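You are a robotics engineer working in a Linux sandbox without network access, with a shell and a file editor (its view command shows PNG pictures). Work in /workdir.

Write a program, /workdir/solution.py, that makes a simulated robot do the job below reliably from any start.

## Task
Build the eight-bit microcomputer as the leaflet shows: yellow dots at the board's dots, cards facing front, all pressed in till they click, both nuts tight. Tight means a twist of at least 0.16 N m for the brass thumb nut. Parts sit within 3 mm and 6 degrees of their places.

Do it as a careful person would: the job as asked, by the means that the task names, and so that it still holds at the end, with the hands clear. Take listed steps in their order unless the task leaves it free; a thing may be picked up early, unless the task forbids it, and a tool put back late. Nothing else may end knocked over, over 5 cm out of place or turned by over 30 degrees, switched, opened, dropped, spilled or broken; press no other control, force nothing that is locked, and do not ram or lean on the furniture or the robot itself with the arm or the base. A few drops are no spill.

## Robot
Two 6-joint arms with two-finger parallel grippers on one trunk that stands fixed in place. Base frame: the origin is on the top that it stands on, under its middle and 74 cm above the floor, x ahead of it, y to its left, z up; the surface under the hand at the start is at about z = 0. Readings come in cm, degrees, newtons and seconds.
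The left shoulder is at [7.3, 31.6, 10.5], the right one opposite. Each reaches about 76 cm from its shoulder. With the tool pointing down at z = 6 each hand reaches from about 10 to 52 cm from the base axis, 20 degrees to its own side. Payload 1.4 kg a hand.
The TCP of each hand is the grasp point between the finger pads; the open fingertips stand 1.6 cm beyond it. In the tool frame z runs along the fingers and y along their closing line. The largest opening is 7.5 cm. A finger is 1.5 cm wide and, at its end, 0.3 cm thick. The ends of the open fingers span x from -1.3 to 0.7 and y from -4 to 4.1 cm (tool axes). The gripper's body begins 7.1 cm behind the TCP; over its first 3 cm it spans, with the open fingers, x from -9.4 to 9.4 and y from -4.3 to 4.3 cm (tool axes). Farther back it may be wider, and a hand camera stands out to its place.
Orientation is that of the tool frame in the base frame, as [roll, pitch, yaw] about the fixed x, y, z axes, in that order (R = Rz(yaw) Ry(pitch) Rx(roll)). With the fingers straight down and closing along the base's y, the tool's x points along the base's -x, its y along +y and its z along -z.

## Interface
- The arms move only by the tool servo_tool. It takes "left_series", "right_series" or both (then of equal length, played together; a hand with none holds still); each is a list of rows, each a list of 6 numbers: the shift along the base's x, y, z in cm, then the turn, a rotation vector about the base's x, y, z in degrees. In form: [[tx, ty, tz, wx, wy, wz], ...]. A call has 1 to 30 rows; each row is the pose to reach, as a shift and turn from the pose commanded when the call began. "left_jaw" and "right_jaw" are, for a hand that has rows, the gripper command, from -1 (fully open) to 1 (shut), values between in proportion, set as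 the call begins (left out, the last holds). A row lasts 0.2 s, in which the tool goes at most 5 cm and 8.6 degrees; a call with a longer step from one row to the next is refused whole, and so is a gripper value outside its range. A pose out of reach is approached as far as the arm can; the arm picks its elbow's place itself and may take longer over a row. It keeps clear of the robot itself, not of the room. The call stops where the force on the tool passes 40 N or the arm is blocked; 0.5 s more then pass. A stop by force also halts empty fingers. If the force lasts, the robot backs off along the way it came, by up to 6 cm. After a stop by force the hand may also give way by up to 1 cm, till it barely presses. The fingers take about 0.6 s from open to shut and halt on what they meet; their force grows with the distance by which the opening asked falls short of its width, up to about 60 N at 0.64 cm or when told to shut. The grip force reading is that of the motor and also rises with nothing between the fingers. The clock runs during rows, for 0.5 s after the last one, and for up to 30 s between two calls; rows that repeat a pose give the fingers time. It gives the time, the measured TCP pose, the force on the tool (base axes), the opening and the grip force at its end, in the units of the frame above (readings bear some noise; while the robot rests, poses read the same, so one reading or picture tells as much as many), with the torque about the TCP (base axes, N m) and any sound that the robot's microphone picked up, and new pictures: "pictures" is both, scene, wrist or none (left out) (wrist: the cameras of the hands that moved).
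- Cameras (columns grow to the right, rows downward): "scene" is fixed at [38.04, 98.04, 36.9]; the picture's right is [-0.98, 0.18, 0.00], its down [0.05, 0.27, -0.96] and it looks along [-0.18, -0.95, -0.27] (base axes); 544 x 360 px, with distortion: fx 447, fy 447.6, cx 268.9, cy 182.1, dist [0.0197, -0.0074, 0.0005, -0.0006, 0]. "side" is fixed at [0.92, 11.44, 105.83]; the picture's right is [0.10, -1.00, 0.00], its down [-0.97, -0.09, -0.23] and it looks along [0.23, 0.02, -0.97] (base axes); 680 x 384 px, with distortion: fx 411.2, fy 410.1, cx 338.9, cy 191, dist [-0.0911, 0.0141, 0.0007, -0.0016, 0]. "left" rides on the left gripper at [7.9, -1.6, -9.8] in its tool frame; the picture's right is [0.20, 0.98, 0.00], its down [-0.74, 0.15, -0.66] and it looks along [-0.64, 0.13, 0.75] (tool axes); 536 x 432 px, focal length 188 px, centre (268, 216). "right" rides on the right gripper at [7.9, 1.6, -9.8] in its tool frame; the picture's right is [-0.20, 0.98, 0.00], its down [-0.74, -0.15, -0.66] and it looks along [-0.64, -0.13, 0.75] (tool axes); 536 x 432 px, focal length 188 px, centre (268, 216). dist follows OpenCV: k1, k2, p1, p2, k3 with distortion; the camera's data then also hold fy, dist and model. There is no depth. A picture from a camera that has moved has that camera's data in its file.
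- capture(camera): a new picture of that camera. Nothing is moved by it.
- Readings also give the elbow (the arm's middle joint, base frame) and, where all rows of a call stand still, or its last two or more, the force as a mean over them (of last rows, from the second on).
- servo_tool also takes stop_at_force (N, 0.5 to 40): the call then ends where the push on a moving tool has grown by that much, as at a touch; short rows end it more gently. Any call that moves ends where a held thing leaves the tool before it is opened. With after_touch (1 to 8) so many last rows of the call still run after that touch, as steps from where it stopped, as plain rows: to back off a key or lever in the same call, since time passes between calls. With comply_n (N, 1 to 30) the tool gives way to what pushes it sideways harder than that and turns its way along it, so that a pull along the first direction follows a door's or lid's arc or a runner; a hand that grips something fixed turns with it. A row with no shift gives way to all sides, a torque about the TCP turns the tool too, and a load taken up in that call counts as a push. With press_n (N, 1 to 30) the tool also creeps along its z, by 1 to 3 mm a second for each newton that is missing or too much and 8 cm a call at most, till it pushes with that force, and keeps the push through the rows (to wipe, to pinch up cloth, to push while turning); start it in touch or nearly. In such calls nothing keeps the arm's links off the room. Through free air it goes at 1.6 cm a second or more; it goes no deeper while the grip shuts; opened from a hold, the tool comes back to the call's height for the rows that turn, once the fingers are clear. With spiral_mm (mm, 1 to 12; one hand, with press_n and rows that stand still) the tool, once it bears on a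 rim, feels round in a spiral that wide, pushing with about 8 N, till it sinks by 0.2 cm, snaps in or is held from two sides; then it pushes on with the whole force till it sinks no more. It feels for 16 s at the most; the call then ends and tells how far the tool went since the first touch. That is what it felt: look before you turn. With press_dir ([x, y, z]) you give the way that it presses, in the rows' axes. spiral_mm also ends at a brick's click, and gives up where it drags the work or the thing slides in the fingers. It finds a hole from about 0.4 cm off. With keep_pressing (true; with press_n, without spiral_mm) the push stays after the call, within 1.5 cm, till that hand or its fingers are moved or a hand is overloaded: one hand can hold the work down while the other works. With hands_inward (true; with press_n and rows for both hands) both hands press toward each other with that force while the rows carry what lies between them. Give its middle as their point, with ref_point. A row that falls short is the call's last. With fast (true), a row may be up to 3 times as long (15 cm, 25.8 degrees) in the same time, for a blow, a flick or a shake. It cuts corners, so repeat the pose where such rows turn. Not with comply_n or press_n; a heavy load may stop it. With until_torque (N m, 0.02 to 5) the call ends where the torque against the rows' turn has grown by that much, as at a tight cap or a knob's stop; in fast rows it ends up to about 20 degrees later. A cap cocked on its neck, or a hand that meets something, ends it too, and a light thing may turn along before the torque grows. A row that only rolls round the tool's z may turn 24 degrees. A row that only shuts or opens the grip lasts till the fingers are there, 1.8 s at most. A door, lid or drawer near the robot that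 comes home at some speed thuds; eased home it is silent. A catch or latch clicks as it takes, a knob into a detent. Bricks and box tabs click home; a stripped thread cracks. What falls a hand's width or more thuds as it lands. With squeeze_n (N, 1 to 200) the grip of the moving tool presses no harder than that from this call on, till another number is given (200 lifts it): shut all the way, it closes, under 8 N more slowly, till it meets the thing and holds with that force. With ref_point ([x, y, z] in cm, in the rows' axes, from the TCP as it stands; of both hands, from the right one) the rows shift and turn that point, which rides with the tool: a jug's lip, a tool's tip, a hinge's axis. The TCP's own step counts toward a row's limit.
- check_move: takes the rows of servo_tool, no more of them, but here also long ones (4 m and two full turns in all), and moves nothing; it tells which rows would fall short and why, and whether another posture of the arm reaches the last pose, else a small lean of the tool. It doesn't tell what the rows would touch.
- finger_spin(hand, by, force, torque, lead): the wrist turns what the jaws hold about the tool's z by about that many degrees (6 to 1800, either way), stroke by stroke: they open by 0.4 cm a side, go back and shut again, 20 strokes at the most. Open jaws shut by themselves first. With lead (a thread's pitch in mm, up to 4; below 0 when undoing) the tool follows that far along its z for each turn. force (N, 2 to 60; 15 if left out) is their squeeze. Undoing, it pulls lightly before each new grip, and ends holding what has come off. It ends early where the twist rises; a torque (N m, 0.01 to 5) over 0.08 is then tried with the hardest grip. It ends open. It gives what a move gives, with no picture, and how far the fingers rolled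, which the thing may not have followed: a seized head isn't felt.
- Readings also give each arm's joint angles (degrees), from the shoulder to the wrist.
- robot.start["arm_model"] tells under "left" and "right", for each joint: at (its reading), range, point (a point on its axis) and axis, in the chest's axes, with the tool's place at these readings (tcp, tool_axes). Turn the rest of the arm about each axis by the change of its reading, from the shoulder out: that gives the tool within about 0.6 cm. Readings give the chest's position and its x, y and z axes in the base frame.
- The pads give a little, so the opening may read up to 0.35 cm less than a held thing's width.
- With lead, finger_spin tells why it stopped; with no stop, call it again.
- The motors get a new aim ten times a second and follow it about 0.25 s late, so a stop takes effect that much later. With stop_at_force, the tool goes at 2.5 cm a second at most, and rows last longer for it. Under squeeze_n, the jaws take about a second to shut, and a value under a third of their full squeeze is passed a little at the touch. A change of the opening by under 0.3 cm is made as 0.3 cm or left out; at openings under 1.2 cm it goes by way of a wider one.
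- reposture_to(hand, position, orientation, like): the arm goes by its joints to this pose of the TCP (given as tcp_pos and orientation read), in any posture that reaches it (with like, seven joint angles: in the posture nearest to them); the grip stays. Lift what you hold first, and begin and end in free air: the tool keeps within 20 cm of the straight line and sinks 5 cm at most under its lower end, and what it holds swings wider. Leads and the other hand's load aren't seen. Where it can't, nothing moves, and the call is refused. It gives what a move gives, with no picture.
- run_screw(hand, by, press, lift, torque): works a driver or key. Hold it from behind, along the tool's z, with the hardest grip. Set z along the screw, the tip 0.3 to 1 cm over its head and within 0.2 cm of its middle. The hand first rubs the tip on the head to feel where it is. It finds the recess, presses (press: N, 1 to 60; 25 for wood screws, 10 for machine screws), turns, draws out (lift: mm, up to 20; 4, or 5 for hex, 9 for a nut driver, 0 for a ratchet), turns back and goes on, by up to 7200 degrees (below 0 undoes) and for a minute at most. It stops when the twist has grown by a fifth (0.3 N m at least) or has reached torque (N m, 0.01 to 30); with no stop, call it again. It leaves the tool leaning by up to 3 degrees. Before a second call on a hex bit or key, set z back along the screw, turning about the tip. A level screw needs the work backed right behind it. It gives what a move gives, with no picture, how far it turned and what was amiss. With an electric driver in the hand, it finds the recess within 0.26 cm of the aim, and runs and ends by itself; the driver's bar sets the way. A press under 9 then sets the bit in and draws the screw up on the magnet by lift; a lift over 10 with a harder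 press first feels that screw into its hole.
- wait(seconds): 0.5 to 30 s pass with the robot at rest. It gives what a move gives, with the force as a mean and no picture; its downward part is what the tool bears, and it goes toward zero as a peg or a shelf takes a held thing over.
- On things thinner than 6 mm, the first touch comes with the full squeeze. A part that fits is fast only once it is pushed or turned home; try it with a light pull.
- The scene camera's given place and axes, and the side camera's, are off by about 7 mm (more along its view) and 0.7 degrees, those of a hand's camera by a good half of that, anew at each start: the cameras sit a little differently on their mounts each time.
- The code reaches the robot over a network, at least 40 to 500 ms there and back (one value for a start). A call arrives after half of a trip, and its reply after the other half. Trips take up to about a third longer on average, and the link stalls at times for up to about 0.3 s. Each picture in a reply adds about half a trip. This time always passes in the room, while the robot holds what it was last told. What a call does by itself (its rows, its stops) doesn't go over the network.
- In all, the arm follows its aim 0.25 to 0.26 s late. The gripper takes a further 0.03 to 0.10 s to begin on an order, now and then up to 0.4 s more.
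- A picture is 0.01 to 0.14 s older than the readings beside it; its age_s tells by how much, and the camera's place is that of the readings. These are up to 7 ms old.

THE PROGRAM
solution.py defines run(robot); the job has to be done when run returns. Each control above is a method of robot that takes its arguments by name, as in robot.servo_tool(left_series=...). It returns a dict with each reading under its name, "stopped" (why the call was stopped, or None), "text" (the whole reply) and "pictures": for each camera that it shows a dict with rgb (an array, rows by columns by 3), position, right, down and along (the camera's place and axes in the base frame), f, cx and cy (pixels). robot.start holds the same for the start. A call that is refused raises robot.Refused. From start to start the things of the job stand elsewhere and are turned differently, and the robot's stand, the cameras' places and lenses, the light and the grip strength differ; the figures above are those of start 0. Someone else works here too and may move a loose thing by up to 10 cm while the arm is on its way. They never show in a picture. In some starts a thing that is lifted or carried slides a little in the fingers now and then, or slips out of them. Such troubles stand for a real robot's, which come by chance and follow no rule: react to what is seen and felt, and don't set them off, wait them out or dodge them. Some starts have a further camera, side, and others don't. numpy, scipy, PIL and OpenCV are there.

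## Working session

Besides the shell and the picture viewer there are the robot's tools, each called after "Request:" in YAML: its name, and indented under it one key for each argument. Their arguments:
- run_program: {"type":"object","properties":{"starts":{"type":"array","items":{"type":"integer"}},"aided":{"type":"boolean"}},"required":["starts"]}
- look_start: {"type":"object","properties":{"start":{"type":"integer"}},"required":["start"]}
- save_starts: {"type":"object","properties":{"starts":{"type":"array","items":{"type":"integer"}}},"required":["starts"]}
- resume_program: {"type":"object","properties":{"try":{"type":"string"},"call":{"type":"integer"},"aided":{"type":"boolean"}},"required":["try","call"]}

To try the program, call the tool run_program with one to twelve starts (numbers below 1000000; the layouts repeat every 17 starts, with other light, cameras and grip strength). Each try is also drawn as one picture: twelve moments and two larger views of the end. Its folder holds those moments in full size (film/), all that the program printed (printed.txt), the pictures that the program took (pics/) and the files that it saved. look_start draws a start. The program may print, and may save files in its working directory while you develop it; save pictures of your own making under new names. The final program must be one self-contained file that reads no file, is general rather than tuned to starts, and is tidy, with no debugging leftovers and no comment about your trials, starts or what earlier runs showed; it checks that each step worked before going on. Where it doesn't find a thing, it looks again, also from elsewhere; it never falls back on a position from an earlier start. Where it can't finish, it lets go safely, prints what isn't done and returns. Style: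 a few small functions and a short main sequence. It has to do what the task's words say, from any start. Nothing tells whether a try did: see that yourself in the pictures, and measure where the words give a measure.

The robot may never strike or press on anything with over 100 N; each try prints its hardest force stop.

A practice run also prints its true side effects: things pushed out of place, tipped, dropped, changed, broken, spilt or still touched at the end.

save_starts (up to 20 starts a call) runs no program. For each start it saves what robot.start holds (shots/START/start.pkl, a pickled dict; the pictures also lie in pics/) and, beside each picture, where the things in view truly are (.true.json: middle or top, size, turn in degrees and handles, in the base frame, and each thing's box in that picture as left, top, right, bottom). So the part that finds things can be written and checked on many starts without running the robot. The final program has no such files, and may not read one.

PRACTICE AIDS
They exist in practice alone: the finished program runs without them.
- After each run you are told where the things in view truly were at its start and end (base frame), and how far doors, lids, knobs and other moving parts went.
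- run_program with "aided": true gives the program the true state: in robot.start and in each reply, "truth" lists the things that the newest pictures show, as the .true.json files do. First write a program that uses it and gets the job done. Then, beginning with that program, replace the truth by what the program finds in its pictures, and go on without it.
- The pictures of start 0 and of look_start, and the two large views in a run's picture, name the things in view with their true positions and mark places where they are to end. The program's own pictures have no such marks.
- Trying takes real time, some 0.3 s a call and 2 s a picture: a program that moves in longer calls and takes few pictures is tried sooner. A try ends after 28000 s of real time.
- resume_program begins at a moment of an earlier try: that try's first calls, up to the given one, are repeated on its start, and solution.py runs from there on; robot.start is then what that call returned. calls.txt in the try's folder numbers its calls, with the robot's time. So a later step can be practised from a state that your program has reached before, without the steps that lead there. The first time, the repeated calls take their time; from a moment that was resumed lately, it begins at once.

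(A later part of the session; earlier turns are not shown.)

```bash
cd /workdir && cat src/a_geo.py src/b_vision.py src/c_kit.py
```

```text
"""Builds the eight-bit microcomputer: seven chips, five cards, the hold-down bar and two nuts.

The arms' readings are too coarse for the fits, so each hand's camera matches solid models of the
kit to its pictures and steers the held part against the board in the same picture.
Lengths are in cm, angles in degrees, forces in N; poses are 4 x 4 matrices.
"""
from collections import Counter, namedtuple
from copy import copy

import cv2
import numpy as np
from numpy.linalg import inv, norm
from scipy.optimize import linear_sum_assignment
from scipy.spatial.transform import Rotation


class Setback(Exception):
    """A step did not work out."""


# ---------------------------------------------------------------- poses and solids

def pose(shift=(0, 0, 0), turn=(0, 0, 0)):
    T = np.eye(4)
    T[:3, :3] = cv2.Rodrigues(np.radians(np.array(turn, float)))[0]
    T[:3, 3] = shift
    return T


def flat(x, y, yaw=0, z=0):
    """A pose, or an array of poses, turned about the vertical."""
    x, y, c, s, z, one = np.broadcast_arrays(x, y, np.cos(np.radians(yaw)), np.sin(np.radians(yaw)), z, 1.0)
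    nil = 0 * one
    return np.stack([c, -s, nil, x, s, c, nil, y, nil, nil, one, z, nil, nil, nil, one], -1).reshape(*x.shape, 4, 4)


def up(height):
    return pose([0, 0, height])


def split(T):
    """Shift and rotation vector of a pose."""
    return np.r_[T[:3, 3], Rotation.from_matrix(T[:3, :3]).as_rotvec(degrees=True)]


def yaw_of(T):
    return np.degrees(np.arctan2(T[1, 0], T[0, 0]))


def apply(T, points):
    return np.asarray(points, float) @ T[:3, :3].T + T[:3, 3]


def unit(v):
    return v / (norm(v, axis=-1, keepdims=True) + 1e-9)


def grid(*axes):
    return np.stack(np.meshgrid(*axes, indexing="ij"), -1).reshape(-1, len(axes)).astype(float)


def steps(reach, step):
    return step * np.arange(-round(reach / step), round(reach / step) + 1)


def around(T, reach, step, turns=(0,)):
    """Poses beside T, within reach of it either way and turned about the vertical."""
    x, y, yaw = grid(steps(reach, step), steps(reach, step), turns).T
    return flat(T[0, 3] + x, T[1, 3] + y, yaw) @ flat(-T[0, 3], -T[1, 3]) @ T


def prism(ring, low, high, colour):
    """A convex solid: its lower ring of corners, its upper one and its colour."""
    return np.c_[ring, np.full(len(ring), low)], np.c_[ring, np.full(len(ring), high)], colour


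def box(x, y, length, width, low, high, colour=(0, 0, 0)):
    ring = np.array([[-1, -1], [1, -1], [1, 1], [-1, 1]]) * [length / 2, width / 2]
    return prism(ring + [x, y], low, high, colour)


def disc(x, y, radius, low, high, colour, sides=10, twist=0):
    angle = np.radians(np.arange(sides) * 360 / sides + twist)
    ring = np.c_[np.cos(angle), np.sin(angle)] * radius * (1 + 3.3 / sides ** 2)
    return prism(ring + [x, y], low, high, colour)


def moved(solids, T):
    return [(apply(T, low), apply(T, high), colour) for low, high, colour in solids]


# ---------------------------------------------------------------- matching models to pictures

FOCAL, CENTRE, FREE_ROWS = 187.5, np.array([268.0, 216.0]), 262
TABLE, SHADE = (115, 135, 155), 0.7
SILVER = (155, 145, 137)  # mirrors the room, so it may look lighter or darker than what is beside it
NARROW = (3, 2, 2, 1.5, 1, 1)
WIDE = (8, 6, 4, 4, 3) + NARROW
WIDEST = (14, 12, 10) + WIDE


def pixels(points):
    return points[..., :2] / np.maximum(points[..., 2:], 0.5) * FOCAL + CENTRE


def sample(image, uv):
    return cv2.remap(image, uv.astype(np.float32), None, cv2.INTER_LINEAR, borderMode=cv2.BORDER_REPLICATE)


class Model:
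    """Convex solids with points along their edges, among other solids that hide them or lie behind."""

    def __init__(self, solids, step, others=()):
        planes, self.first, rows, self.own = [], [], [], len(solids)
        solids = [*solids, *others]
        for k, (low, high, _) in enumerate(solids):
            low2, high2 = np.roll(low, -1, 0), np.roll(high, -1, 0)
            top = unit(np.cross(low[1] - low[0], low[2] - low[1]))
            side = unit(np.cross(low2 - low, high - low))
            self.first.append(len(planes))
            planes += [np.r_[n, n @ p] for n, p in zip([top, -top, *side], [high[0], low[0], *low])]
            for i in range(len(low) if k < self.own else 0):
                for a, b, *faces in ((high[i], high2[i], top, side[i]), (low[i], low2[i], -top, side[i]),
                                     (low[i], high[i], side[i - 1], side[i])):
                    count = max(1, int(norm(b - a) / step)) if norm(b - a) > 0.06 else 0
                    rows += [np.r_[a + (b - a) * (j + 1) / (count + 1), unit(b - a), faces[0], faces[1], k]
                             for j in range(count)]
        rows = np.array(rows)
        self.points, self.tangents, self.face1, self.face2 = np.split(rows[:, :12], 4, 1)
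        self.owner, self.planes = rows[:, 12].astype(int), np.array(planes)
        self.colours = np.array([colour for _, _, colour in solids], float)

    def cast(self, eye, rays):
        """The solid that each ray meets first, and how far along it."""
        slope = rays @ self.planes[:, :3].T
        slope[np.abs(slope) < 1e-9] = 1e-9
        t = (self.planes[:, 3] - self.planes[:, :3] @ eye) / slope
        near = np.maximum.reduceat(np.where(slope < 0, t, -1e9), self.first, 1)
        far = np.minimum.reduceat(np.where(slope > 0, t, 1e9), self.first, 1)
        near[(near > far) | (near < 0)] = np.inf
        return near.argmin(1), near.min(1)

    def edges(self, T, hidden):
        """The edge points in view, the way outward at each, and the step in colour across it."""
        eye, seen = inv(T)[:3, 3], apply(T, self.points)
        rays, uv = self.points - eye, pixels(seen)
        front1, front2 = (self.face1 * rays).sum(1) < 0, (self.face2 * rays).sum(1) < 0
        fold = front1 & front2 & (self.face1[:, 2] > 0.9)
        i = np.flatnonzero(((front1 != front2) | fold) & (seen[:, 2] > 3) & (np.abs(uv - CENTRE) < CENTRE - 3).all(1)
                           & (sample(hidden, uv[None])[0] == 0))
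        out = unit(np.cross(rays[i], self.tangents[i]))
        out *= np.sign((out * (self.face2[i] + np.where(fold[i, None], -1, 1) * self.face1[i])).sum(1))[:, None]
        pixel = out * seen[i, 2:] / FOCAL
        inner, depth = self.cast(eye, rays[i] - 0.1 * pixel)
        outer, behind = self.cast(eye, rays[i] + 0.7 * pixel)
        own = self.colours[self.owner[i]] * np.where(front1[i] & (self.face1[i, 2] > 0.9), 1, SHADE)[:, None]
        beyond = np.where(np.isfinite(behind)[:, None], self.colours[outer], TABLE)
        step = own - np.where(fold[i, None], SHADE * own, beyond)
        shiny = (self.colours[self.owner[i]] == SILVER).all(1) | (beyond == SILVER).all(1)
        keep = (inner == self.owner[i]) & np.isfinite(depth) & (behind > 0.97) & ((norm(step, axis=1) > 25) | shiny)
        return self.points[i[keep]], out[keep], (unit(step) * ~shiny[:, None])[keep]


def nearest_edges(image, T, points, out, step, reach):
    """Where the picture shows each edge point, the edge's normal there, and how plain it is."""
    seen = apply(T, points)
    uv = pixels(seen)
    across = unit(np.cross(seen, np.cross(out @ T[:3, :3].T, seen)))
    along = unit(pixels(seen + 0.01 * np.cross(unit(seen), across)) - uv)
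    normal = along[:, ::-1] * [1, -1]
    normal *= np.sign((normal * (pixels(seen + 0.01 * across) - uv)).sum(1))[:, None]
    s = np.arange(-2 * reach - 2, 2 * reach + 2.1, 0.5)
    line = uv[:, None] + s[None, :, None] * normal[:, None]
    profile = sum(sample(image, line + k * along[:, None]) for k in (-1, 0, 1)) / 3
    change = (profile[:, :-2] - profile[:, 2:]) * 140 / (40 + profile.mean((1, 2)))[:, None, None]
    slope = np.where(step.any(1)[:, None], (change * step[:, None]).sum(2), norm(change, axis=2) - 2)
    slope, s = (slope[:, :-2] + 2 * slope[:, 1:-1] + slope[:, 2:]) / 4, s[2:-2]
    peak = (slope[:, 1:-1] >= slope[:, :-2]) & (slope[:, 1:-1] > slope[:, 2:])
    score = peak * np.sqrt(np.clip(slope[:, 1:-1], 0, 60)) * np.exp(-0.5 * (s[1:-1] / reach) ** 2)
    best = score.argmax(1) + 1
    left, middle, right = (slope[np.arange(len(best)), best + k] for k in (-1, 0, 1))
    shift = s[best] + 0.25 * np.clip((left - right) / np.minimum(left - 2 * middle + right, -1e-6), -1, 1)
    return uv + shift[:, None] * normal, normal, np.clip((middle - 4) / 16, 0, 1) * (score.max(1) > 0)


def track(image, hidden, model, start, slack, reaches, pivot=np.eye(4)):
    """The model's pose before the camera, and the share of its edges that fit, both lengthwise and crosswise.

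    It may leave start by about slack: shifts and turns in the axes of pivot, a frame on the model.
    """
    T, prior = start, np.diag(1 / np.array(slack, float) ** 2)
    for k, reach in enumerate(reaches):
        if k in (0, len(reaches) // 2, len(reaches) - 1):
            points, out, step = model.edges(T, hidden)
            if len(points) < 12:
                return start, 0
        uv, normal, plain = nearest_edges(image, T, points, out, step, reach)
        for _ in range(4):
            seen = apply(T, points)
            miss = ((uv - pixels(seen)) * normal).sum(1)
            weight = plain / (1 + (miss / (0.45 * reach)) ** 2) ** 2
            pull = np.c_[normal, -(normal * seen[:, :2]).sum(1) / seen[:, 2]] * FOCAL / seen[:, 2:] @ (T @ pivot)[:3, :3]
            J = np.c_[pull, np.radians(np.cross(apply(inv(pivot), points), pull))]
            change = np.linalg.solve(J.T @ (J * weight[:, None]) + prior,
                                     J.T @ (weight * miss) - prior @ split(inv(start @ pivot) @ T @ pivot))
            T = T @ pivot @ pose(change[:3], change[3:]) @ inv(pivot)
    telling = unit(pull)[:, :2] ** 2 + 0.001
    return T, np.sqrt(np.prod(weight @ telling / telling.sum(0)))


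def tones(colours):
    """Red and blue against green, and brightness, as logarithms."""
    return np.log(np.asarray(colours, np.float32) + 12) @ np.float32([[1, 0, 1 / 3], [-1, -1, 1 / 3], [0, 1, 1 / 3]])


def yellow(image):
    tone = tones(image)
    return np.uint8((tone[..., 1] < -0.55) & (tone[..., 0] > -0.2))


def swatches(solids, grain, ground=None):
    """Points on the solids' tops, grouped by colour, and on the ground around them, grouped by side.

    Gives the points, their tones, their shares in each group and the groups' weights.
    """
    solids = [solid for solid in solids if np.ptp(solid[0][:, :2], axis=0).min() > 1.5 * grain]
    model, half = Model(solids, 99), np.abs(np.vstack([low for low, _, _ in solids])).max(0)[:2]
    middle = solids[0][1][0, 2] / 2
    xy = grid(*(grain * np.arange(-n, n + 1) for n in (half + middle + 3.2 * grain) // grain))
    solid, depth = model.cast(np.array([0, 0, 999]), np.c_[xy, np.full(len(xy), -999)])
    hit, beyond = np.isfinite(depth), np.c_[xy - half, -xy - half]
    points = np.c_[xy, np.where(hit, 999 * (1 - depth), middle)]
    colours = np.where(hit[:, None], model.colours[solid], ground or 0)
    inner = [hit & (colours == colour).all(1) for colour in np.unique(colours[hit], axis=0)]
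    outer = [(beyond[:, k] > middle + grain) & ((beyond > 0).sum(1) == 1) for k in range(4 if ground else 0)]
    groups = [np.random.default_rng(0).permutation(np.flatnonzero(group))[:2 + int(group.sum() ** 0.5)] for group in inner + outer]
    weights = np.array([1 / len(inner)] * len(inner) + [0.2] * len(outer))
    order, sizes = np.concatenate(groups), np.array([len(group) for group in groups])
    return points[order], tones(colours[order]), np.repeat(np.diag(1 / sizes), sizes, 0), weights / weights.sum()


def likeness(image, hidden, sample_set, poses):
    """How well the picture's colours agree with swatches at each of these poses before the camera, up to 1."""
    points, wanted, shares, weights = sample_set
    picture, scores = np.dstack([tones(image), 1 - np.float32(hidden)]), [[]]
    picture[[0, -1], :, 3] = picture[:, [0, -1], 3] = 0
    shiny = norm(wanted - tones(SILVER), axis=1) < 0.001
    spread = np.float32(np.c_[0.06 + 0.3 * np.abs(wanted[:, :2] - [0.07, -0.09]), 0.3 + 0.4 * shiny])
    for T in np.split(np.float32(poses), range(3000, len(poses), 3000)) if len(poses) else []:
        found = sample(picture, pixels(points.astype(np.float32) @ T[:, :3, :3].transpose(0, 2, 1) + T[:, None, :3, 3]))
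        miss, seen = found[..., :3] - wanted, found[..., 3]
        miss[..., 2] -= 0.7 * ((miss[..., 2] * seen).sum(1) / (seen.sum(1) + 1e-3))[:, None]
        agreement = seen / (1 + ((miss / spread) ** 2).sum(2) / 3) ** 2 + 0.2 * (1 - seen)
        scores.append(np.exp(np.log(0.02 + agreement @ shares) @ weights))
    return np.concatenate(scores)


def promising(scores, marks, count, apart):
    """The indices of the best scores, no two of which have their marks within that distance."""
    scores, chosen = scores.copy(), []
    while len(chosen) < count and scores.max(initial=0) > 0:
        chosen.append(scores.argmax())
        scores[norm(marks - marks[chosen[-1]], axis=1) < apart] = 0
    return chosen
# ---------------------------------------------------------------- the kit, as the leaflet shows it

GREEN, BLACK, IVORY, YELLOW = (44, 83, 51), (50, 45, 40), (165, 152, 127), (207, 180, 70)
STEEL, BRASS, GOLD, WOOD = (135, 133, 130), (125, 90, 30), (170, 130, 65), (115, 80, 52)
BEIGE, FINGER = (178, 163, 146), (55, 52, 50)
PCB_TOP, SOCKET_TOP, SLOT_TOP, SHOULDER, STUD_TOP = 1.4, 1.83, 2.6, 8.0, 9.8
SLOT_X, POST_Y, TRAY_FLOOR, RACK_FLOOR = -6.2, 8.2, 0.4, 0.8
# name, colour, the body's length, width and top; the socket's x, y, length, width and contact row
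CHIPS = [("processor", (202, 187, 159), 5.2, 1.53, 0.8, 5.8, 6.2, 5.35, 2.05, 0.762),
         ("first memory chip", BLACK, 3.7, 1.38, 0.8, 3.0, 2.2, 3.83, 2.05, 0.762),
         ("second memory chip", BLACK, 3.7, 1.38, 0.8, 8.8, 2.2, 3.83, 2.05, 0.762),
         ("window chip", (122, 114, 112), 3.7, 1.52, 0.8, 3.0, -1.8, 3.83, 2.05, 0.762),
         ("timer", (111, 65, 100), 3.17, 1.53, 0.8, 8.8, -1.8, 3.32, 2.05, 0.762),
         ("clock", SILVER, 2.0, 1.4, 0.9, 3.0, -6.0, 2.06, 1.33, 0.381),
         ("relay", (43, 66, 120), 2.0, 1.5, 1.9, 8.8, -6.0, 2.06, 1.57, 0.508)]
# name, colour, the slot's y
CARDS = [("red card", (110, 40, 36), 5.2), ("yellow card", (160, 122, 31), 2.6), ("blue card", (44, 57, 90), 0),
         ("white card", (150, 135, 120), -2.6), ("black card", (41, 37, 34), -5.2)]
# How far the mouth of its seat lies above a part's place, how far it sinks in under what light push,
# its play, and a spot beside the mouth (with its height) on which it can be set to learn how it sits in the hand.
Seating = namedtuple("Seating", "depth entry nudge play rest")
SEATING = {"chip": Seating(0.36, 0.18, 7, 0.13, (0.5, 0, 0)), "card": Seating(0.8, 0.3, 10, 0.22, (1.2, 0, 0)),
           "bar": Seating(1.8, 0.5, 2, 0.22, (0.6, 0, 0)), "nut": Seating(0.8, 0.3, 2, 0.2, (0, 2.8, -0.8))}
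TIGHT = 0.42
FINGERTIP = np.array([0.07, 0, 1.66])


def hold(height, yaw, tilt, back=0):
    """The tool in a part's frame: fingertips at that height, tilted about their closing line."""
    lift = 0.3 * abs(np.sin(np.radians(tilt)))
    return flat(0, 0, yaw, height + lift) @ pose([-back, 0, 0], [0, 180 + tilt, 0]) @ pose(-FINGERTIP)


class Thing:
    """Something with a shape, whose pose is kept relative to its host: a stand, a hand or the table."""

    def __init__(self, name, solids, colour, step=0.3):
        self.name, self.solids, self.colour, self.step = name, solids, colour, step
        self.model, self.looks = Model(solids, step), {}
        self.host = self.local = None
        corners = [np.vstack(solid[:2]) for solid in solids]
        self.lows, self.highs = np.array([c.min(0) for c in corners]), np.array([c.max(0) for c in corners])

    @property
    def pose(self):
        return self.local if self.host is None else self.host.pose @ self.local

    def put(self, T, host=None):
        self.host, self.local = host, T if host is None else inv(host.pose) @ T

    def likeness(self, image, hidden, poses, ground=TABLE, grain=None):
        if (ground, grain) not in self.looks:
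            self.looks[ground, grain] = swatches(self.solids, grain or 2 * self.step, ground)
        return likeness(image, hidden, self.looks[ground, grain], poses)

    def distance(self, points):
        local = apply(inv(self.pose), points)[:, None]
        return np.maximum(self.lows - local, local - self.highs).max(2).min(1)


class Part(Thing):
    """A thing to be fitted: its seat on the board, how it goes in and how it is held."""

    def __init__(self, name, kind, solids, seat, width, height, yaws, turns=(0,)):
        super().__init__(name, solids, solids[0][2], {"chip": 0.1, "card": 0.2}.get(kind, 0.16))
        self.kind, self.seat, self.width, self.height, self.yaws, self.turns = kind, seat, width, height, yaws, turns
        self.depth, self.entry, self.nudge, self.play, self.rest = SEATING[kind]
        self.top, self.mark = self.highs[:, 2].max(), solids[1][1].mean(0)
        self.source, self.landings, self.tries, self.done = None, 0, Counter(), False

    def slack(self, rise):
        """How freely a fit may shift and turn it while it lies at rest."""
        return 0.5, 0.5, rise, 0.1, 0.1, 0.01 if self.kind == "nut" else 4

    def pads(self):
        """While it is held: an upright frame on the part, at the fingertips, with y along their closing line."""
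        tips = inv(self.local) @ pose(FINGERTIP)
        return flat(*tips[:2, 3], np.degrees(np.arctan2(-tips[0, 1], tips[1, 1])), self.height)


class Rack(Thing):
    """The block in which the cards stand, in any order. They hide most of it, so their colours count too."""

    def __init__(self, cards):
        super().__init__("rack", [box(0, 0, 11.2, 21.2, 0, 1.6, WOOD)], WOOD)
        self.cards, self.home = cards, None
        self.slots = flat(0, steps(8.4, 4.2), 0, RACK_FLOOR) @ pose(turn=[2.3, 0, 0])

    def tabs(self, image, hidden, poses):
        """The likeness of each card that is still to be taken, in each slot, at each pose of the rack."""
        places = (poses @ self.slots[:, None]).reshape(-1, 4, 4)
        return np.reshape([card.likeness(image, hidden, places, None) for card in self.cards if card.host in (None, self)],
                          (-1, len(self.slots), len(poses)))

    def likeness(self, image, hidden, poses, *_):
        tabs = self.tabs(image, hidden, poses).max(1)
        return (super().likeness(image, hidden, poses) ** 3 * tabs.prod(0)) ** (1 / (3 + len(tabs)))


def make_board():
    solids = [box(0, 0, 25.6, 19.2, 1.14, 1.18, STEEL), box(0, 0, 24.55, 18.35, 1.18, PCB_TOP, GREEN)]
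    solids += [box(SLOT_X, y, 7.65, 1.21, PCB_TOP, SLOT_TOP, IVORY) for _, _, y in CARDS]
    for *_, x, y, length, width, row in CHIPS:
        solids += [box(x, y, length, width, PCB_TOP, SOCKET_TOP, BLACK),
                   disc(x - length / 2 - 0.51, y, 0.255, PCB_TOP, PCB_TOP + 0.01, YELLOW, 8)]
        solids += [box(x, y + s * row, length - 0.31, 0.38, SOCKET_TOP, SOCKET_TOP + 0.01, GOLD) for s in (-1, 1)]
    for y in (POST_Y, -POST_Y):
        solids += [disc(SLOT_X, y, 0.42, PCB_TOP, SHOULDER, BRASS, 6, 30),
                   disc(SLOT_X, y, 0.2, SHOULDER, STUD_TOP, STEEL, 8)]
    return Thing("board", solids, GREEN)


def make_tray():
    solids = [box(0, 0, 17.8, 25.8, 0, TRAY_FLOOR, BEIGE)]
    for s in (-1, 1):
        solids += [box(s * 8.75, 0, 0.3, 25.8, TRAY_FLOOR, 0.95, BEIGE), box(0, s * 12.75, 17.2, 0.3, TRAY_FLOOR, 0.95, BEIGE)]
    return Thing("tray", solids, BEIGE)


def make_parts():
    """The parts in the leaflet's order. A part's frame stands at the middle of its underside."""
    parts = []
    for name, colour, length, width, top, x, y, *_ in CHIPS:
        solids = [box(0, 0, length, width, 0.4, top, colour), disc(0.33 - length / 2, 0, 0.25, top, top + 0.01, YELLOW)]
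        if name in ("processor", "timer"):
            solids.append(box(-0.2, 0, 1, 0.95, top, top + 0.03, GOLD))
        parts.append(Part(name, "chip", solids, flat(x, y, 0, SOCKET_TOP - 0.36), length,
                          max(0.42, top - 0.9), (90, -90)))
    for name, colour, y in CARDS:
        solids = [box(0, 0, 9.2, 0.16, 0.8, 6.1, colour), box(0, 0, 4.2, 0.8, 5.2, 6.2, colour),
                  box(0, 0, 6.4, 0.16, 0, 0.8, GOLD)]
        parts.append(Part(name, "card", solids, flat(SLOT_X, y, 0, SLOT_TOP - 0.8), 0.8, 4.9, (0, 180)))
    solids = [box(0, 0, 1.8, 18.6, 0, 1, SILVER)] + [disc(0, y, 0.28, 1, 1.01, BLACK, 20) for y in (POST_Y, -POST_Y)]
    parts.append(Part("bar", "bar", solids, flat(SLOT_X, 0, 0, SHOULDER), 1.8, 0.3, (90, -90), (0, 180)))
    for name, y in (("back nut", POST_Y), ("front nut", -POST_Y)):
        solids = [disc(0, 0, 1.17, 0.5, 1.3, (155, 112, 36), 16), disc(0, 0, 0.22, 1.3, 1.31, BLACK, 8)]
        parts.append(Part(name, "nut", solids, flat(SLOT_X, y, 0, SHOULDER + 1), 2.34, 0.45, range(0, 360, 30), range(0, 360, 15)))
    return parts
```

```bash
cd /workdir && cat src/d_arm.py src/e_bench.py
```

```text
# ---------------------------------------------------------------- the arms

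SHOULDERS = {"left": np.array([6, 30, 10.5]), "right": np.array([6, -30, 10.5])}
MOUNTS = {"left": pose([7.9, -1.6, -9.8], [-34.37, -27.97, 74.67]),
          "right": pose([7.9, 1.6, -9.8], [-29.58, -36.22, 96.78])}
LINKS = np.array([[2, 0, 0], [0, 0, 26.4], [-6, 0, 24.5], [0, 0, 7.4], [0, 0, 0], [4.4, 16.63, 0]])
AXES, FLANGE = np.eye(3)[[2, 1, 1, 1, 0, 1]], pose(turn=[-90, 0, 0])
LOWEST, HIGHEST = np.array([-140, -88, 22, -88, 15, -118]), np.array([140, 118, 175, 88, 165, 118])
# How far a joint trails its command by friction, either way, and by weight; its stiffness in N cm a degree.
FRICTION, DROOP = np.array([0.48, 1.35, 0.85, 0.7, 0.65, 0.8]), np.array([0, 0, -0.5, -0.15, 0, 0])
STIFFNESS = np.radians([8000, 8000, 8000, 1000, 1000, 1000])


def chain(side, q):
    """The frames of the six joints and of the tool."""
    frames = [pose(SHOULDERS[side])]
    for axis, link, angle in zip(AXES, LINKS, q):
        frames.append(frames[-1] @ pose(turn=axis * angle) @ pose(link))
    return frames[:6] + [frames[6] @ FLANGE]


def joints_for(side, T):
    """The joint angles for tool poses."""
    wrist = T[..., :3, :] @ [-4.4, 0, -16.63, 1] - SHOULDERS[side]
    swing = np.arctan2(wrist[..., 1], wrist[..., 0])
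    back = Rotation.from_rotvec(-swing.reshape(-1, 1) * AXES[0]).as_matrix().reshape(*swing.shape, 3, 3)
    M = back @ T[..., :3, :3] @ FLANGE[:3, :3].T
    pitch = np.arctan2(-M[..., 0, 1], -M[..., 2, 1]) + np.pi
    r, z = norm(wrist[..., :2], axis=-1) - 2 - 7.4 * np.sin(pitch), wrist[..., 2] - 7.4 * np.cos(pitch)
    upper, fore = 26.4, np.hypot(6, 24.5)
    bend = np.arccos(np.clip((r * r + z * z - upper ** 2 - fore ** 2) / (2 * upper * fore), -1, 1))
    shoulder = np.arctan2(r, z) - np.arctan2(fore * np.sin(bend), upper + fore * np.cos(bend))
    elbow = bend + np.arctan2(6, 24.5)
    return np.degrees(np.stack([swing, shoulder, elbow, pitch - shoulder - elbow, np.arccos(np.clip(M[..., 1, 1], -1, 1)),
                                np.arctan2(M[..., 1, 0], -M[..., 1, 2])], -1))


def room(q):
    """How far joint angles stay inside their limits."""
    return (np.minimum(q - LOWEST, HIGHEST - q) / [1, 1, 2, 1, 1, 1]).min(-1)


def levers(side, q, point):
    """Each joint's torque for a downward unit force at a point of the tool."""
    *joints, tool = chain(side, q)
    return np.array([-np.cross(T[:3, :3] @ axis, apply(tool, point) - T[:3, 3])[2] for T, axis in zip(joints, AXES)])


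def fingers(gap, bulk=0.0):
    def ring(s, x0, x1, y0, y1, z):
        return np.array([[x, s * (gap / 2 + y), z] for x, y in ((x0, y0), (x1, y0), (x1, y1), (x0, y1))])[::s]
    return [(ring(s, -4.5, 0.61 + bulk / 5, 0.18, 1.31 + bulk, -3), ring(s, -0.56, 0.71, -0.02, 0.2, 1.48), FINGER)
            for s in (1, -1)]


class Arm:
    """One arm with its camera. Its pose is what the readings tell, set right by the errors learnt so far."""

    def __init__(self, robot, side, errors):
        self.robot, self.side, self.mount = robot, side, MOUNTS[side]
        self.errors, self.bias = errors, np.zeros(6)
        self.held, self.clicks, self.gain = None, 0, np.float32(1)
        self.note(robot.start)
        self.aim = self.read

    def note(self, reply):
        T = pose(reply[self.side + "_tcp_pos"])
        T[:3, :3] = Rotation.from_euler("xyz", reply[self.side + "_orientation"], degrees=True).as_matrix()
        self.read, self.gap = joints_for(self.side, T), reply[self.side + "_finger_gap"]
        self.twist = reply[self.side + "_wrist_torque"][2]
        heard = reply["text"].partition("heard:")[2]
        self.clicks += ("snap" in heard or "click" in heard) - ("pop" in heard)

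    def skew(self, q, errors):
        """True joint angles less their readings: offsets, and sag under the hand's weight."""
        return errors[:6] + np.r_[0, errors[6:], 0] * levers(self.side, q, [-4.4, 0, -13]) / 30

    @property
    def pose(self):
        return self.tool_at(self.read)

    @property
    def camera(self):
        return self.pose @ self.mount

    def tool_at(self, q):
        return chain(self.side, q + self.skew(q, self.errors))[-1]

    def solve(self, T):
        """The joint readings at which the tool truly has this pose."""
        q = joints_for(self.side, T)
        return q - self.skew(q - self.skew(q, self.errors), self.errors)

    def strain(self, T, lift):
        """What it costs to work at these tool poses and lift from them; endless where it can't be done."""
        spare = np.minimum(*(room(joints_for(self.side, up(z) @ T) - self.errors[:6]) for z in (0, lift)))
        return np.where(spare > 3, np.maximum(10 - spare, 0) ** 2 * 0.6, np.inf)

    def series(self, aims):
        """The rows that take the command on through these joint readings."""
        now, *poses = (chain(self.side, q)[-1] for q in [self.aim, *aims])
        return {self.side + "_series": [np.r_[T[:3, 3] - now[:3, 3], split(T @ inv(now))[3:]].tolist() for T in poses]}

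    def can_reach(self, q):
        """Whether the arm is clear of the robot's own body at these joint readings."""
        return "no clear posture" not in self.robot.check_move(**self.series(np.linspace(self.aim, q, 7)[1:]))["text"]

    def play(self, aims, **options):
        """Commands these joint readings, one to a row."""
        aims = np.clip(aims, LOWEST + 0.3, HIGHEST - 0.3)
        for batch in np.split(aims, range(24, len(aims), 24)):
            reply = self.robot.servo_tool(**self.series(batch), **options)
            self.aim = batch[-1]
            self.note(reply)
            if reply["stopped"]:
                self.aim = self.read
                if "until_torque" in options and "torque" in reply["stopped"]:
                    return
                raise Setback("the %s arm was %s" % (self.side, reply["stopped"]))
            if self.held and self.gap < self.held.width - 0.4:
                raise Setback("the %s slipped out" % self.held.name)

    def resync(self):
        """Makes the commanded pose known again; for free air only."""
        T = chain(self.side, self.read)[-1]
        self.aim, self.bias = self.read, np.zeros(6)
        self.note(self.robot.reposture_to(hand=self.side, position=T[:3, 3].tolist(), orientation=Rotation.from_matrix(
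            T[:3, :3]).as_euler("xyz", degrees=True).tolist()))

    def between(self, a, b, pace):
        A, B = chain(self.side, a)[-1], chain(self.side, b)[-1]
        count = int(max(norm(B[:3, 3] - A[:3, 3]) * 1.2 / pace, np.abs(b - a).max() / pace / 1.5,
                        norm(split(B @ inv(A))[3:]) / pace / 1.5)) + 1
        return list(np.linspace(a, b, count + 1)[1:])

    def follow(self, path, pace=3, **options):
        """Moves through joint readings, with the command ahead of each joint by its friction."""
        last, lead, aims = self.read, self.aim - self.read - DROOP, [self.aim]
        for goal in path:
            for q in self.between(last, goal, pace):
                lead = np.clip(lead + 10 * (q - last), -FRICTION, FRICTION)
                aims += self.between(aims[-1], q + DROOP + lead, 3.6)
                last = q
        self.play(aims[1:] + aims[-1:], **options)

    def go(self, T, pace=1.5, **options):
        """Moves the tool along a straight line."""
        start = self.pose
        step = split(inv(start) @ T)
        count = int(max(norm(step[:3]), norm(step[3:]) / 3) / pace) + 1
        self.follow([self.solve(start @ pose(step[:3] * k / count, step[3:] * k / count))
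                     for k in range(1, count + 1)], pace, **options)

    def downward(self, T):
        return self.solve(up(-0.5) @ T) - self.solve(up(0.5) @ T)

    def settle(self, T, point, within):
        """Brings a point of the tool exactly to its place at T, by short run-ups from above."""
        goal, down = self.solve(T), self.downward(T)
        way = np.where(down < 0, -1, 1)
        for attempt in range(10):
            miss = apply(self.pose, point) - apply(T, point)
            if attempt and norm(miss * [1, 1, 0.4]) < within * (1 + attempt / 10) and norm(split(inv(T) @ self.pose)[3:]) < 1:
                break
            if attempt:
                self.bias = np.clip(self.bias + (goal - self.read) / min(attempt, 2), -3, 3)
            end = goal + DROOP + way * FRICTION + self.bias
            back = end - way * (2 * FRICTION + 0.7) - 0.3 * down
            self.play(self.between(self.aim, back, 2) + list(np.linspace(back, end, 5)) + [end])

    def lower(self, depth):
        """Goes on straight down from a settled pose; what it meets is pressed only lightly."""
        end = self.aim + self.solve(up(-depth) @ self.pose) - self.read
        self.play(list(np.linspace(self.aim, end, int(depth / 0.25) + 2)[1:]) + [end])

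    def push(self, force, point=FINGERTIP):
        """Presses straight down on what the tool touches, with nothing to the sides; 0 lets the arm go slack."""
        torque = force * levers(self.side, self.read, point)
        end = self.read + DROOP + torque / STIFFNESS + (force > 0) * np.clip(self.downward(self.pose) * 5, -1, 1) * FRICTION
        self.play(self.between(self.aim, end, 0.7) + [end])

    def jaws(self, gap, squeeze=200):
        self.play([self.aim] * (7 if gap == 0 else 4), squeeze_n=squeeze, **{self.side + "_jaw": 1 - min(gap, 7.5) / 3.75})

    def snap(self):
        self.image = self.robot.capture(camera=self.side)["pictures"][self.side]["rgb"] * self.gain

    def hidden(self, solids=()):
        """The pixels that the hand, and these solids in its frame, cover."""
        mask = np.zeros((432, 536), np.uint8)
        mask[FREE_ROWS:] = 1
        for low, high, _ in moved(fingers(self.gap, 0.5) + list(solids), inv(self.mount)):
            cv2.fillConvexPoly(mask, cv2.convexHull(pixels(np.vstack([low, high])).round().astype(np.int32)), 1)
        return cv2.dilate(mask, np.ones((5, 5), np.uint8))

    def calibrate(self, views):
        """Learns the camera's colour cast from the blue table, and its seat from where it shows the fingers."""
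        colours = np.array([view.image[:FREE_ROWS:3, ::3] for view in views]).reshape(-1, 3)
        blueness = (colours[:, 2] + 20) / (colours[:, 0] + 20)
        self.gain = np.float32(TABLE / np.median(colours[blueness > np.percentile(blueness, 75)], 0))
        image = np.mean([view.image for view in views], 0) * self.gain
        model, nothing = Model(fingers(self.gap), 0.15), np.zeros(image.shape[:2], np.uint8)
        fits = [track(image, nothing, model, inv(self.mount) @ flat(x, y), (0.3, 0.3, 0.3, 0.05, 0.05, 0.05), WIDE)
                for x, y in grid(steps(0.6, 0.6), steps(0.6, 0.6))]
        self.mount = inv(max(fits, key=lambda fit: fit[1])[0])
        for view in views:
            view.image, view.mount = view.image * self.gain, self.mount

    def lowest(self):
        """The height of the fingertips' lowest corner."""
        return apply(self.pose, grid([-0.56, 0.71], [-self.gap / 2, self.gap / 2], FINGERTIP[2:]))[:, 2].min()


# ---------------------------------------------------------------- the bench: where things are, and ways between them

HAND = np.vstack([grid(np.linspace(-9.4, 9.4, 9), np.linspace(-4.3, 4.3, 5), [-7.1, -10]),
                  grid([-9.4, -4.4, 1], [-6, 6], [-11, -15]), grid([10.5], [-3, 3], [-9, -12])])
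PARKED = {"left": np.array([45, -3, 93, 80, 90, 0.0]), "right": np.array([-45, -3, 93, 80, 90, 0.0])}
CLEAR, FAINT = 0.28, {"chip": 0.11, "nut": 0.11, "bar": 0.16}
Fit = namedtuple("Fit", "worth quality pose")


def best(fits):
    return max(fits, key=lambda fit: fit.worth, default=Fit(0, 0, None))


class Bench:
    """The arms and the things of the job."""

    def __init__(self, robot):
        # A Kalman filter's state: ten errors of each arm, then x, y and yaw of each stand.
        self.state = np.zeros(29)
        self.spread = np.diag(np.array(([2.5] * 6 + [1, 1, 3, 3]) * 2 + [30] * 9) ** 2.0)
        self.arms = [Arm(robot, side, self.state[10 * k:10 * k + 10]) for k, side in enumerate(SHOULDERS)]
        self.board, self.tray, self.parts = make_board(), make_tray(), make_parts()
        self.rack = Rack([part for part in self.parts if part.kind == "card"])
        self.stands = [self.board, self.tray, self.rack]

    def learn(self, arm, stand, seen):
        """Refines an arm's errors from a stand, which lies flat on the table, as its camera saw it."""
        a, s = 10 * (arm.side == "right") + np.arange(10), 20 + 3 * self.stands.index(stand) + np.arange(3)

        def miss(state):
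            tool = chain(arm.side, arm.read + arm.skew(arm.read, state[a]))[-1]
            return split(inv(tool) @ flat(*state[s]) @ inv(arm.mount @ seen))

        T = arm.camera @ seen
        self.spread[s, s] += [0.003, 0.003, 0.02]
        for _ in range(2):
            J = np.zeros((6, 29))
            for k in np.r_[a, s]:
                J[:, k] = (miss(self.state + 0.01 * np.eye(29)[k]) - miss(self.state)) / 0.01
            total = J @ self.spread @ J.T + np.diag([0.2, 0.2, 0.2, 0.6, 0.6, 0.6]) ** 2
            error = miss(self.state)
            if error @ inv(total) @ error < 40 and self.spread[s[0], s[0]] < 100:
                break
            self.state[s], self.spread[s], self.spread[:, s] = [*T[:2, 3], yaw_of(T)], 0, 0
            self.spread[s, s] = 99
        else:
            return
        gain = self.spread @ J.T @ inv(total)
        self.state -= gain @ error
        self.spread -= gain @ J @ self.spread

    def known(self):
        return [thing for thing in self.stands + self.parts if thing.local is not None]

    def distance(self, points, skip=()):
        """How far points are from the robot's post and shoulders and from all known things but these."""
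        shoulders = [np.maximum(norm(points[:, :2] - at[:2], axis=1) - 4.5, points[:, 2] - 15) for at in SHOULDERS.values()]
        things = [thing.distance(points) for thing in self.known() if thing not in skip]
        return np.min([norm(points[:, :2], axis=1) - 2] + shoulders + things, 0)

    def scene(self, thing, T):
        """The model of a thing at T with the parts on it, among the other things."""
        own, others = list(thing.solids), []
        for other in self.known():
            if other.host is thing:
                own += moved(other.solids, other.local)
            elif other is not thing and norm(other.pose[:3, 3] - T[:3, 3]) < 22:
                others += moved(other.solids, inv(T) @ other.pose)
        return Model(own, thing.step, others)

    def sight(self, arm, thing, places, slack, tries=1, ground=TABLE, reaches=WIDE, pivot=np.eye(4)):
        """Fits of a thing to the arm's picture, from those of the places where its colours agree best."""
        hidden = arm.hidden(moved(arm.held.solids, arm.held.local) if arm.held not in (None, thing) else [])
        poses, fits = inv(arm.camera) @ places, []
        ends = np.hstack([places[:, :2] @ [*corner, 1] for corner in (thing.lows.min(0), thing.highs.max(0))])
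        for k in promising(thing.likeness(arm.image, hidden, poses, ground), ends, tries, 5 * thing.step):
            T, quality = track(arm.image, hidden, self.scene(thing, places[k]), poses[k], slack, reaches, pivot)
            fits.append(Fit(thing.likeness(arm.image, hidden, T[None], ground)[0] * quality ** 0.5, quality, arm.camera @ T))
        return fits

    def see_stand(self, arm, stand, reach=0):
        """Fits a stand to the arm's picture. With reach, it may be that far off, and the arm's errors are learnt."""
        slack, pivot = np.array([0.4, 0.4, 0.3, 0.7, 0.7, 1]) * (4 if reach else 1), inv(stand.pose) @ pose(arm.pose[:3, 3])
        fits = self.sight(arm, stand, stand.pose[None], slack, pivot=pivot)
        for far, tries in ((reach, 3), (2.5 * reach, 8)) if reach else ():
            fits += self.sight(arm, stand, around(stand.pose, far, 0.6, steps(1.5 * far, 4)), slack, tries, reaches=WIDEST, pivot=pivot)
            if best(fits).quality > CLEAR:
                break
        fit = best(fits)
        if fit.quality < 0.22:
            return False
        seen = inv(arm.camera) @ fit.pose
        if reach and fit.quality > CLEAR:
            self.learn(arm, stand, seen)
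        stand.put(arm.camera @ seen)
        return True

    def see_part(self, arm, part, reach=0, rise=0.003):
        """Fits a part at rest to the arm's picture. It may be off by reach, and by rise in its height."""
        slack, ground = part.slack(rise), part.host.colour if part.host else TABLE
        turns = [0] if part.kind == "nut" else steps(5 + 5 * reach, 2 if part.kind == "bar" else 5)
        if reach and part.kind == "chip":
            turns = np.r_[turns, turns + 180]
        fits = self.sight(arm, part, part.pose[None], slack, 1, ground, NARROW)
        fits += self.sight(arm, part, around(part.pose, reach or 0.45, 0.15, turns), slack, 3, ground, NARROW)
        if part.kind != "bar":
            marked = cv2.dilate(yellow(arm.image), np.ones((9, 9), np.uint8))
            fits = [fit for fit in fits if sample(marked, pixels(apply(inv(arm.camera) @ fit.pose, [[part.mark]])))]
        fit = best(fits)
        if fit.worth > FAINT[part.kind]:
            part.put(fit.pose, part.host)
        return fit.worth > FAINT[part.kind]

    def see_held(self, arm):
        """Fits the held part where it may have slid between the pads. A card, seen edge-on, tells nothing."""
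        part, slack = arm.held, (0.3, 0.02, 0.003, 0.03, 0.03, 0.3)
        if part.kind != "card":
            pads = part.pads()
            slides = part.pose @ pads @ flat(steps(1, 0.1), 0) @ inv(pads)
            stays, moves = (best(self.sight(arm, part, places, slack, 2, None, NARROW, pads)) for places in (part.pose[None], slides))
            fit = moves if moves.worth > 1.15 * stays.worth else stays
            if fit.quality > 0.15:
                part.put(fit.pose, arm)

    def clearance(self, arm, q, gap, skip=()):
        """How far the hand, and what it holds, would stay from everything else at these joint readings."""
        tool = arm.tool_at(q)
        tips = [low + (high - low) * k for low, high, _ in fingers(gap) for k in (-0.5, 0, 0.35, 0.7, 1)]
        load = [apply(arm.held.local, arm.held.model.points[::5])] if arm.held else []
        points = apply(tool, np.vstack([HAND] + tips + load))
        before_leaflet = (52 + 0.5 * points[:, 2] - points[:, 0])[points[:, 2] > 3]
        return min(points[:, 2].min(), points[:len(HAND), 2].min() - 3, before_leaflet.min(),
                   self.distance(points, [arm.held, *skip]).min())

    def rise(self, arm, q, level):
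        """A way straight up till the lowest point is at that level, leaning the hand where the wrist ends."""
        tool = arm.tool_at(q)
        foot = (tool @ arm.held.local)[:3, 3] if arm.held else apply(tool, FINGERTIP)
        axis, path, lean = apply(flat(0, 0, q[0]), [0, 1, 0]), [q], 0
        for height in np.linspace(0, level - foot[2], int(max(level - foot[2], 0) / 1.5) + 2)[1:] * (level > foot[2]):
            for lean in sorted(np.arange(-60, 61, 2), key=lambda a: abs(a - lean)):
                q = arm.solve(up(height) @ pose(foot, axis * lean) @ pose(-foot) @ tool)
                if room(q) > 1.5:
                    path.append(q)
                    break
        return path

    def make_way(self, arm=None):
        """Parks every arm but this one."""
        for other in self.arms:
            if other is not arm and np.abs(other.read - PARKED[other.side]).max() > 8:
                other.follow(self.way(other, PARKED[other.side]))

    def travel(self, arm, goal):
        self.make_way(arm)
        arm.follow(self.way(arm, goal))

    def way(self, arm, goal):
        """The lowest way to joint readings that is clear."""
        ways = []
        enough = min(1.5, *(self.clearance(arm, q, arm.gap) - 0.3 for q in (arm.read, goal)))
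        for level in (0, 4, 6.5, 9.5, 12, 15, 19):
            out, home = self.rise(arm, arm.read, level), self.rise(arm, goal, level)[::-1]
            path = out[1:] + arm.between(out[-1], home[0], 2) + home[1:]
            ways.append((min(self.clearance(arm, q, arm.gap) for q in path), path))
            if ways[-1][0] >= enough:
                break
        clear, path = max(ways, key=lambda way: way[0])
        if clear < min(enough, 0.3):
            raise Setback("no clear way for the %s arm" % arm.side)
        return path
```

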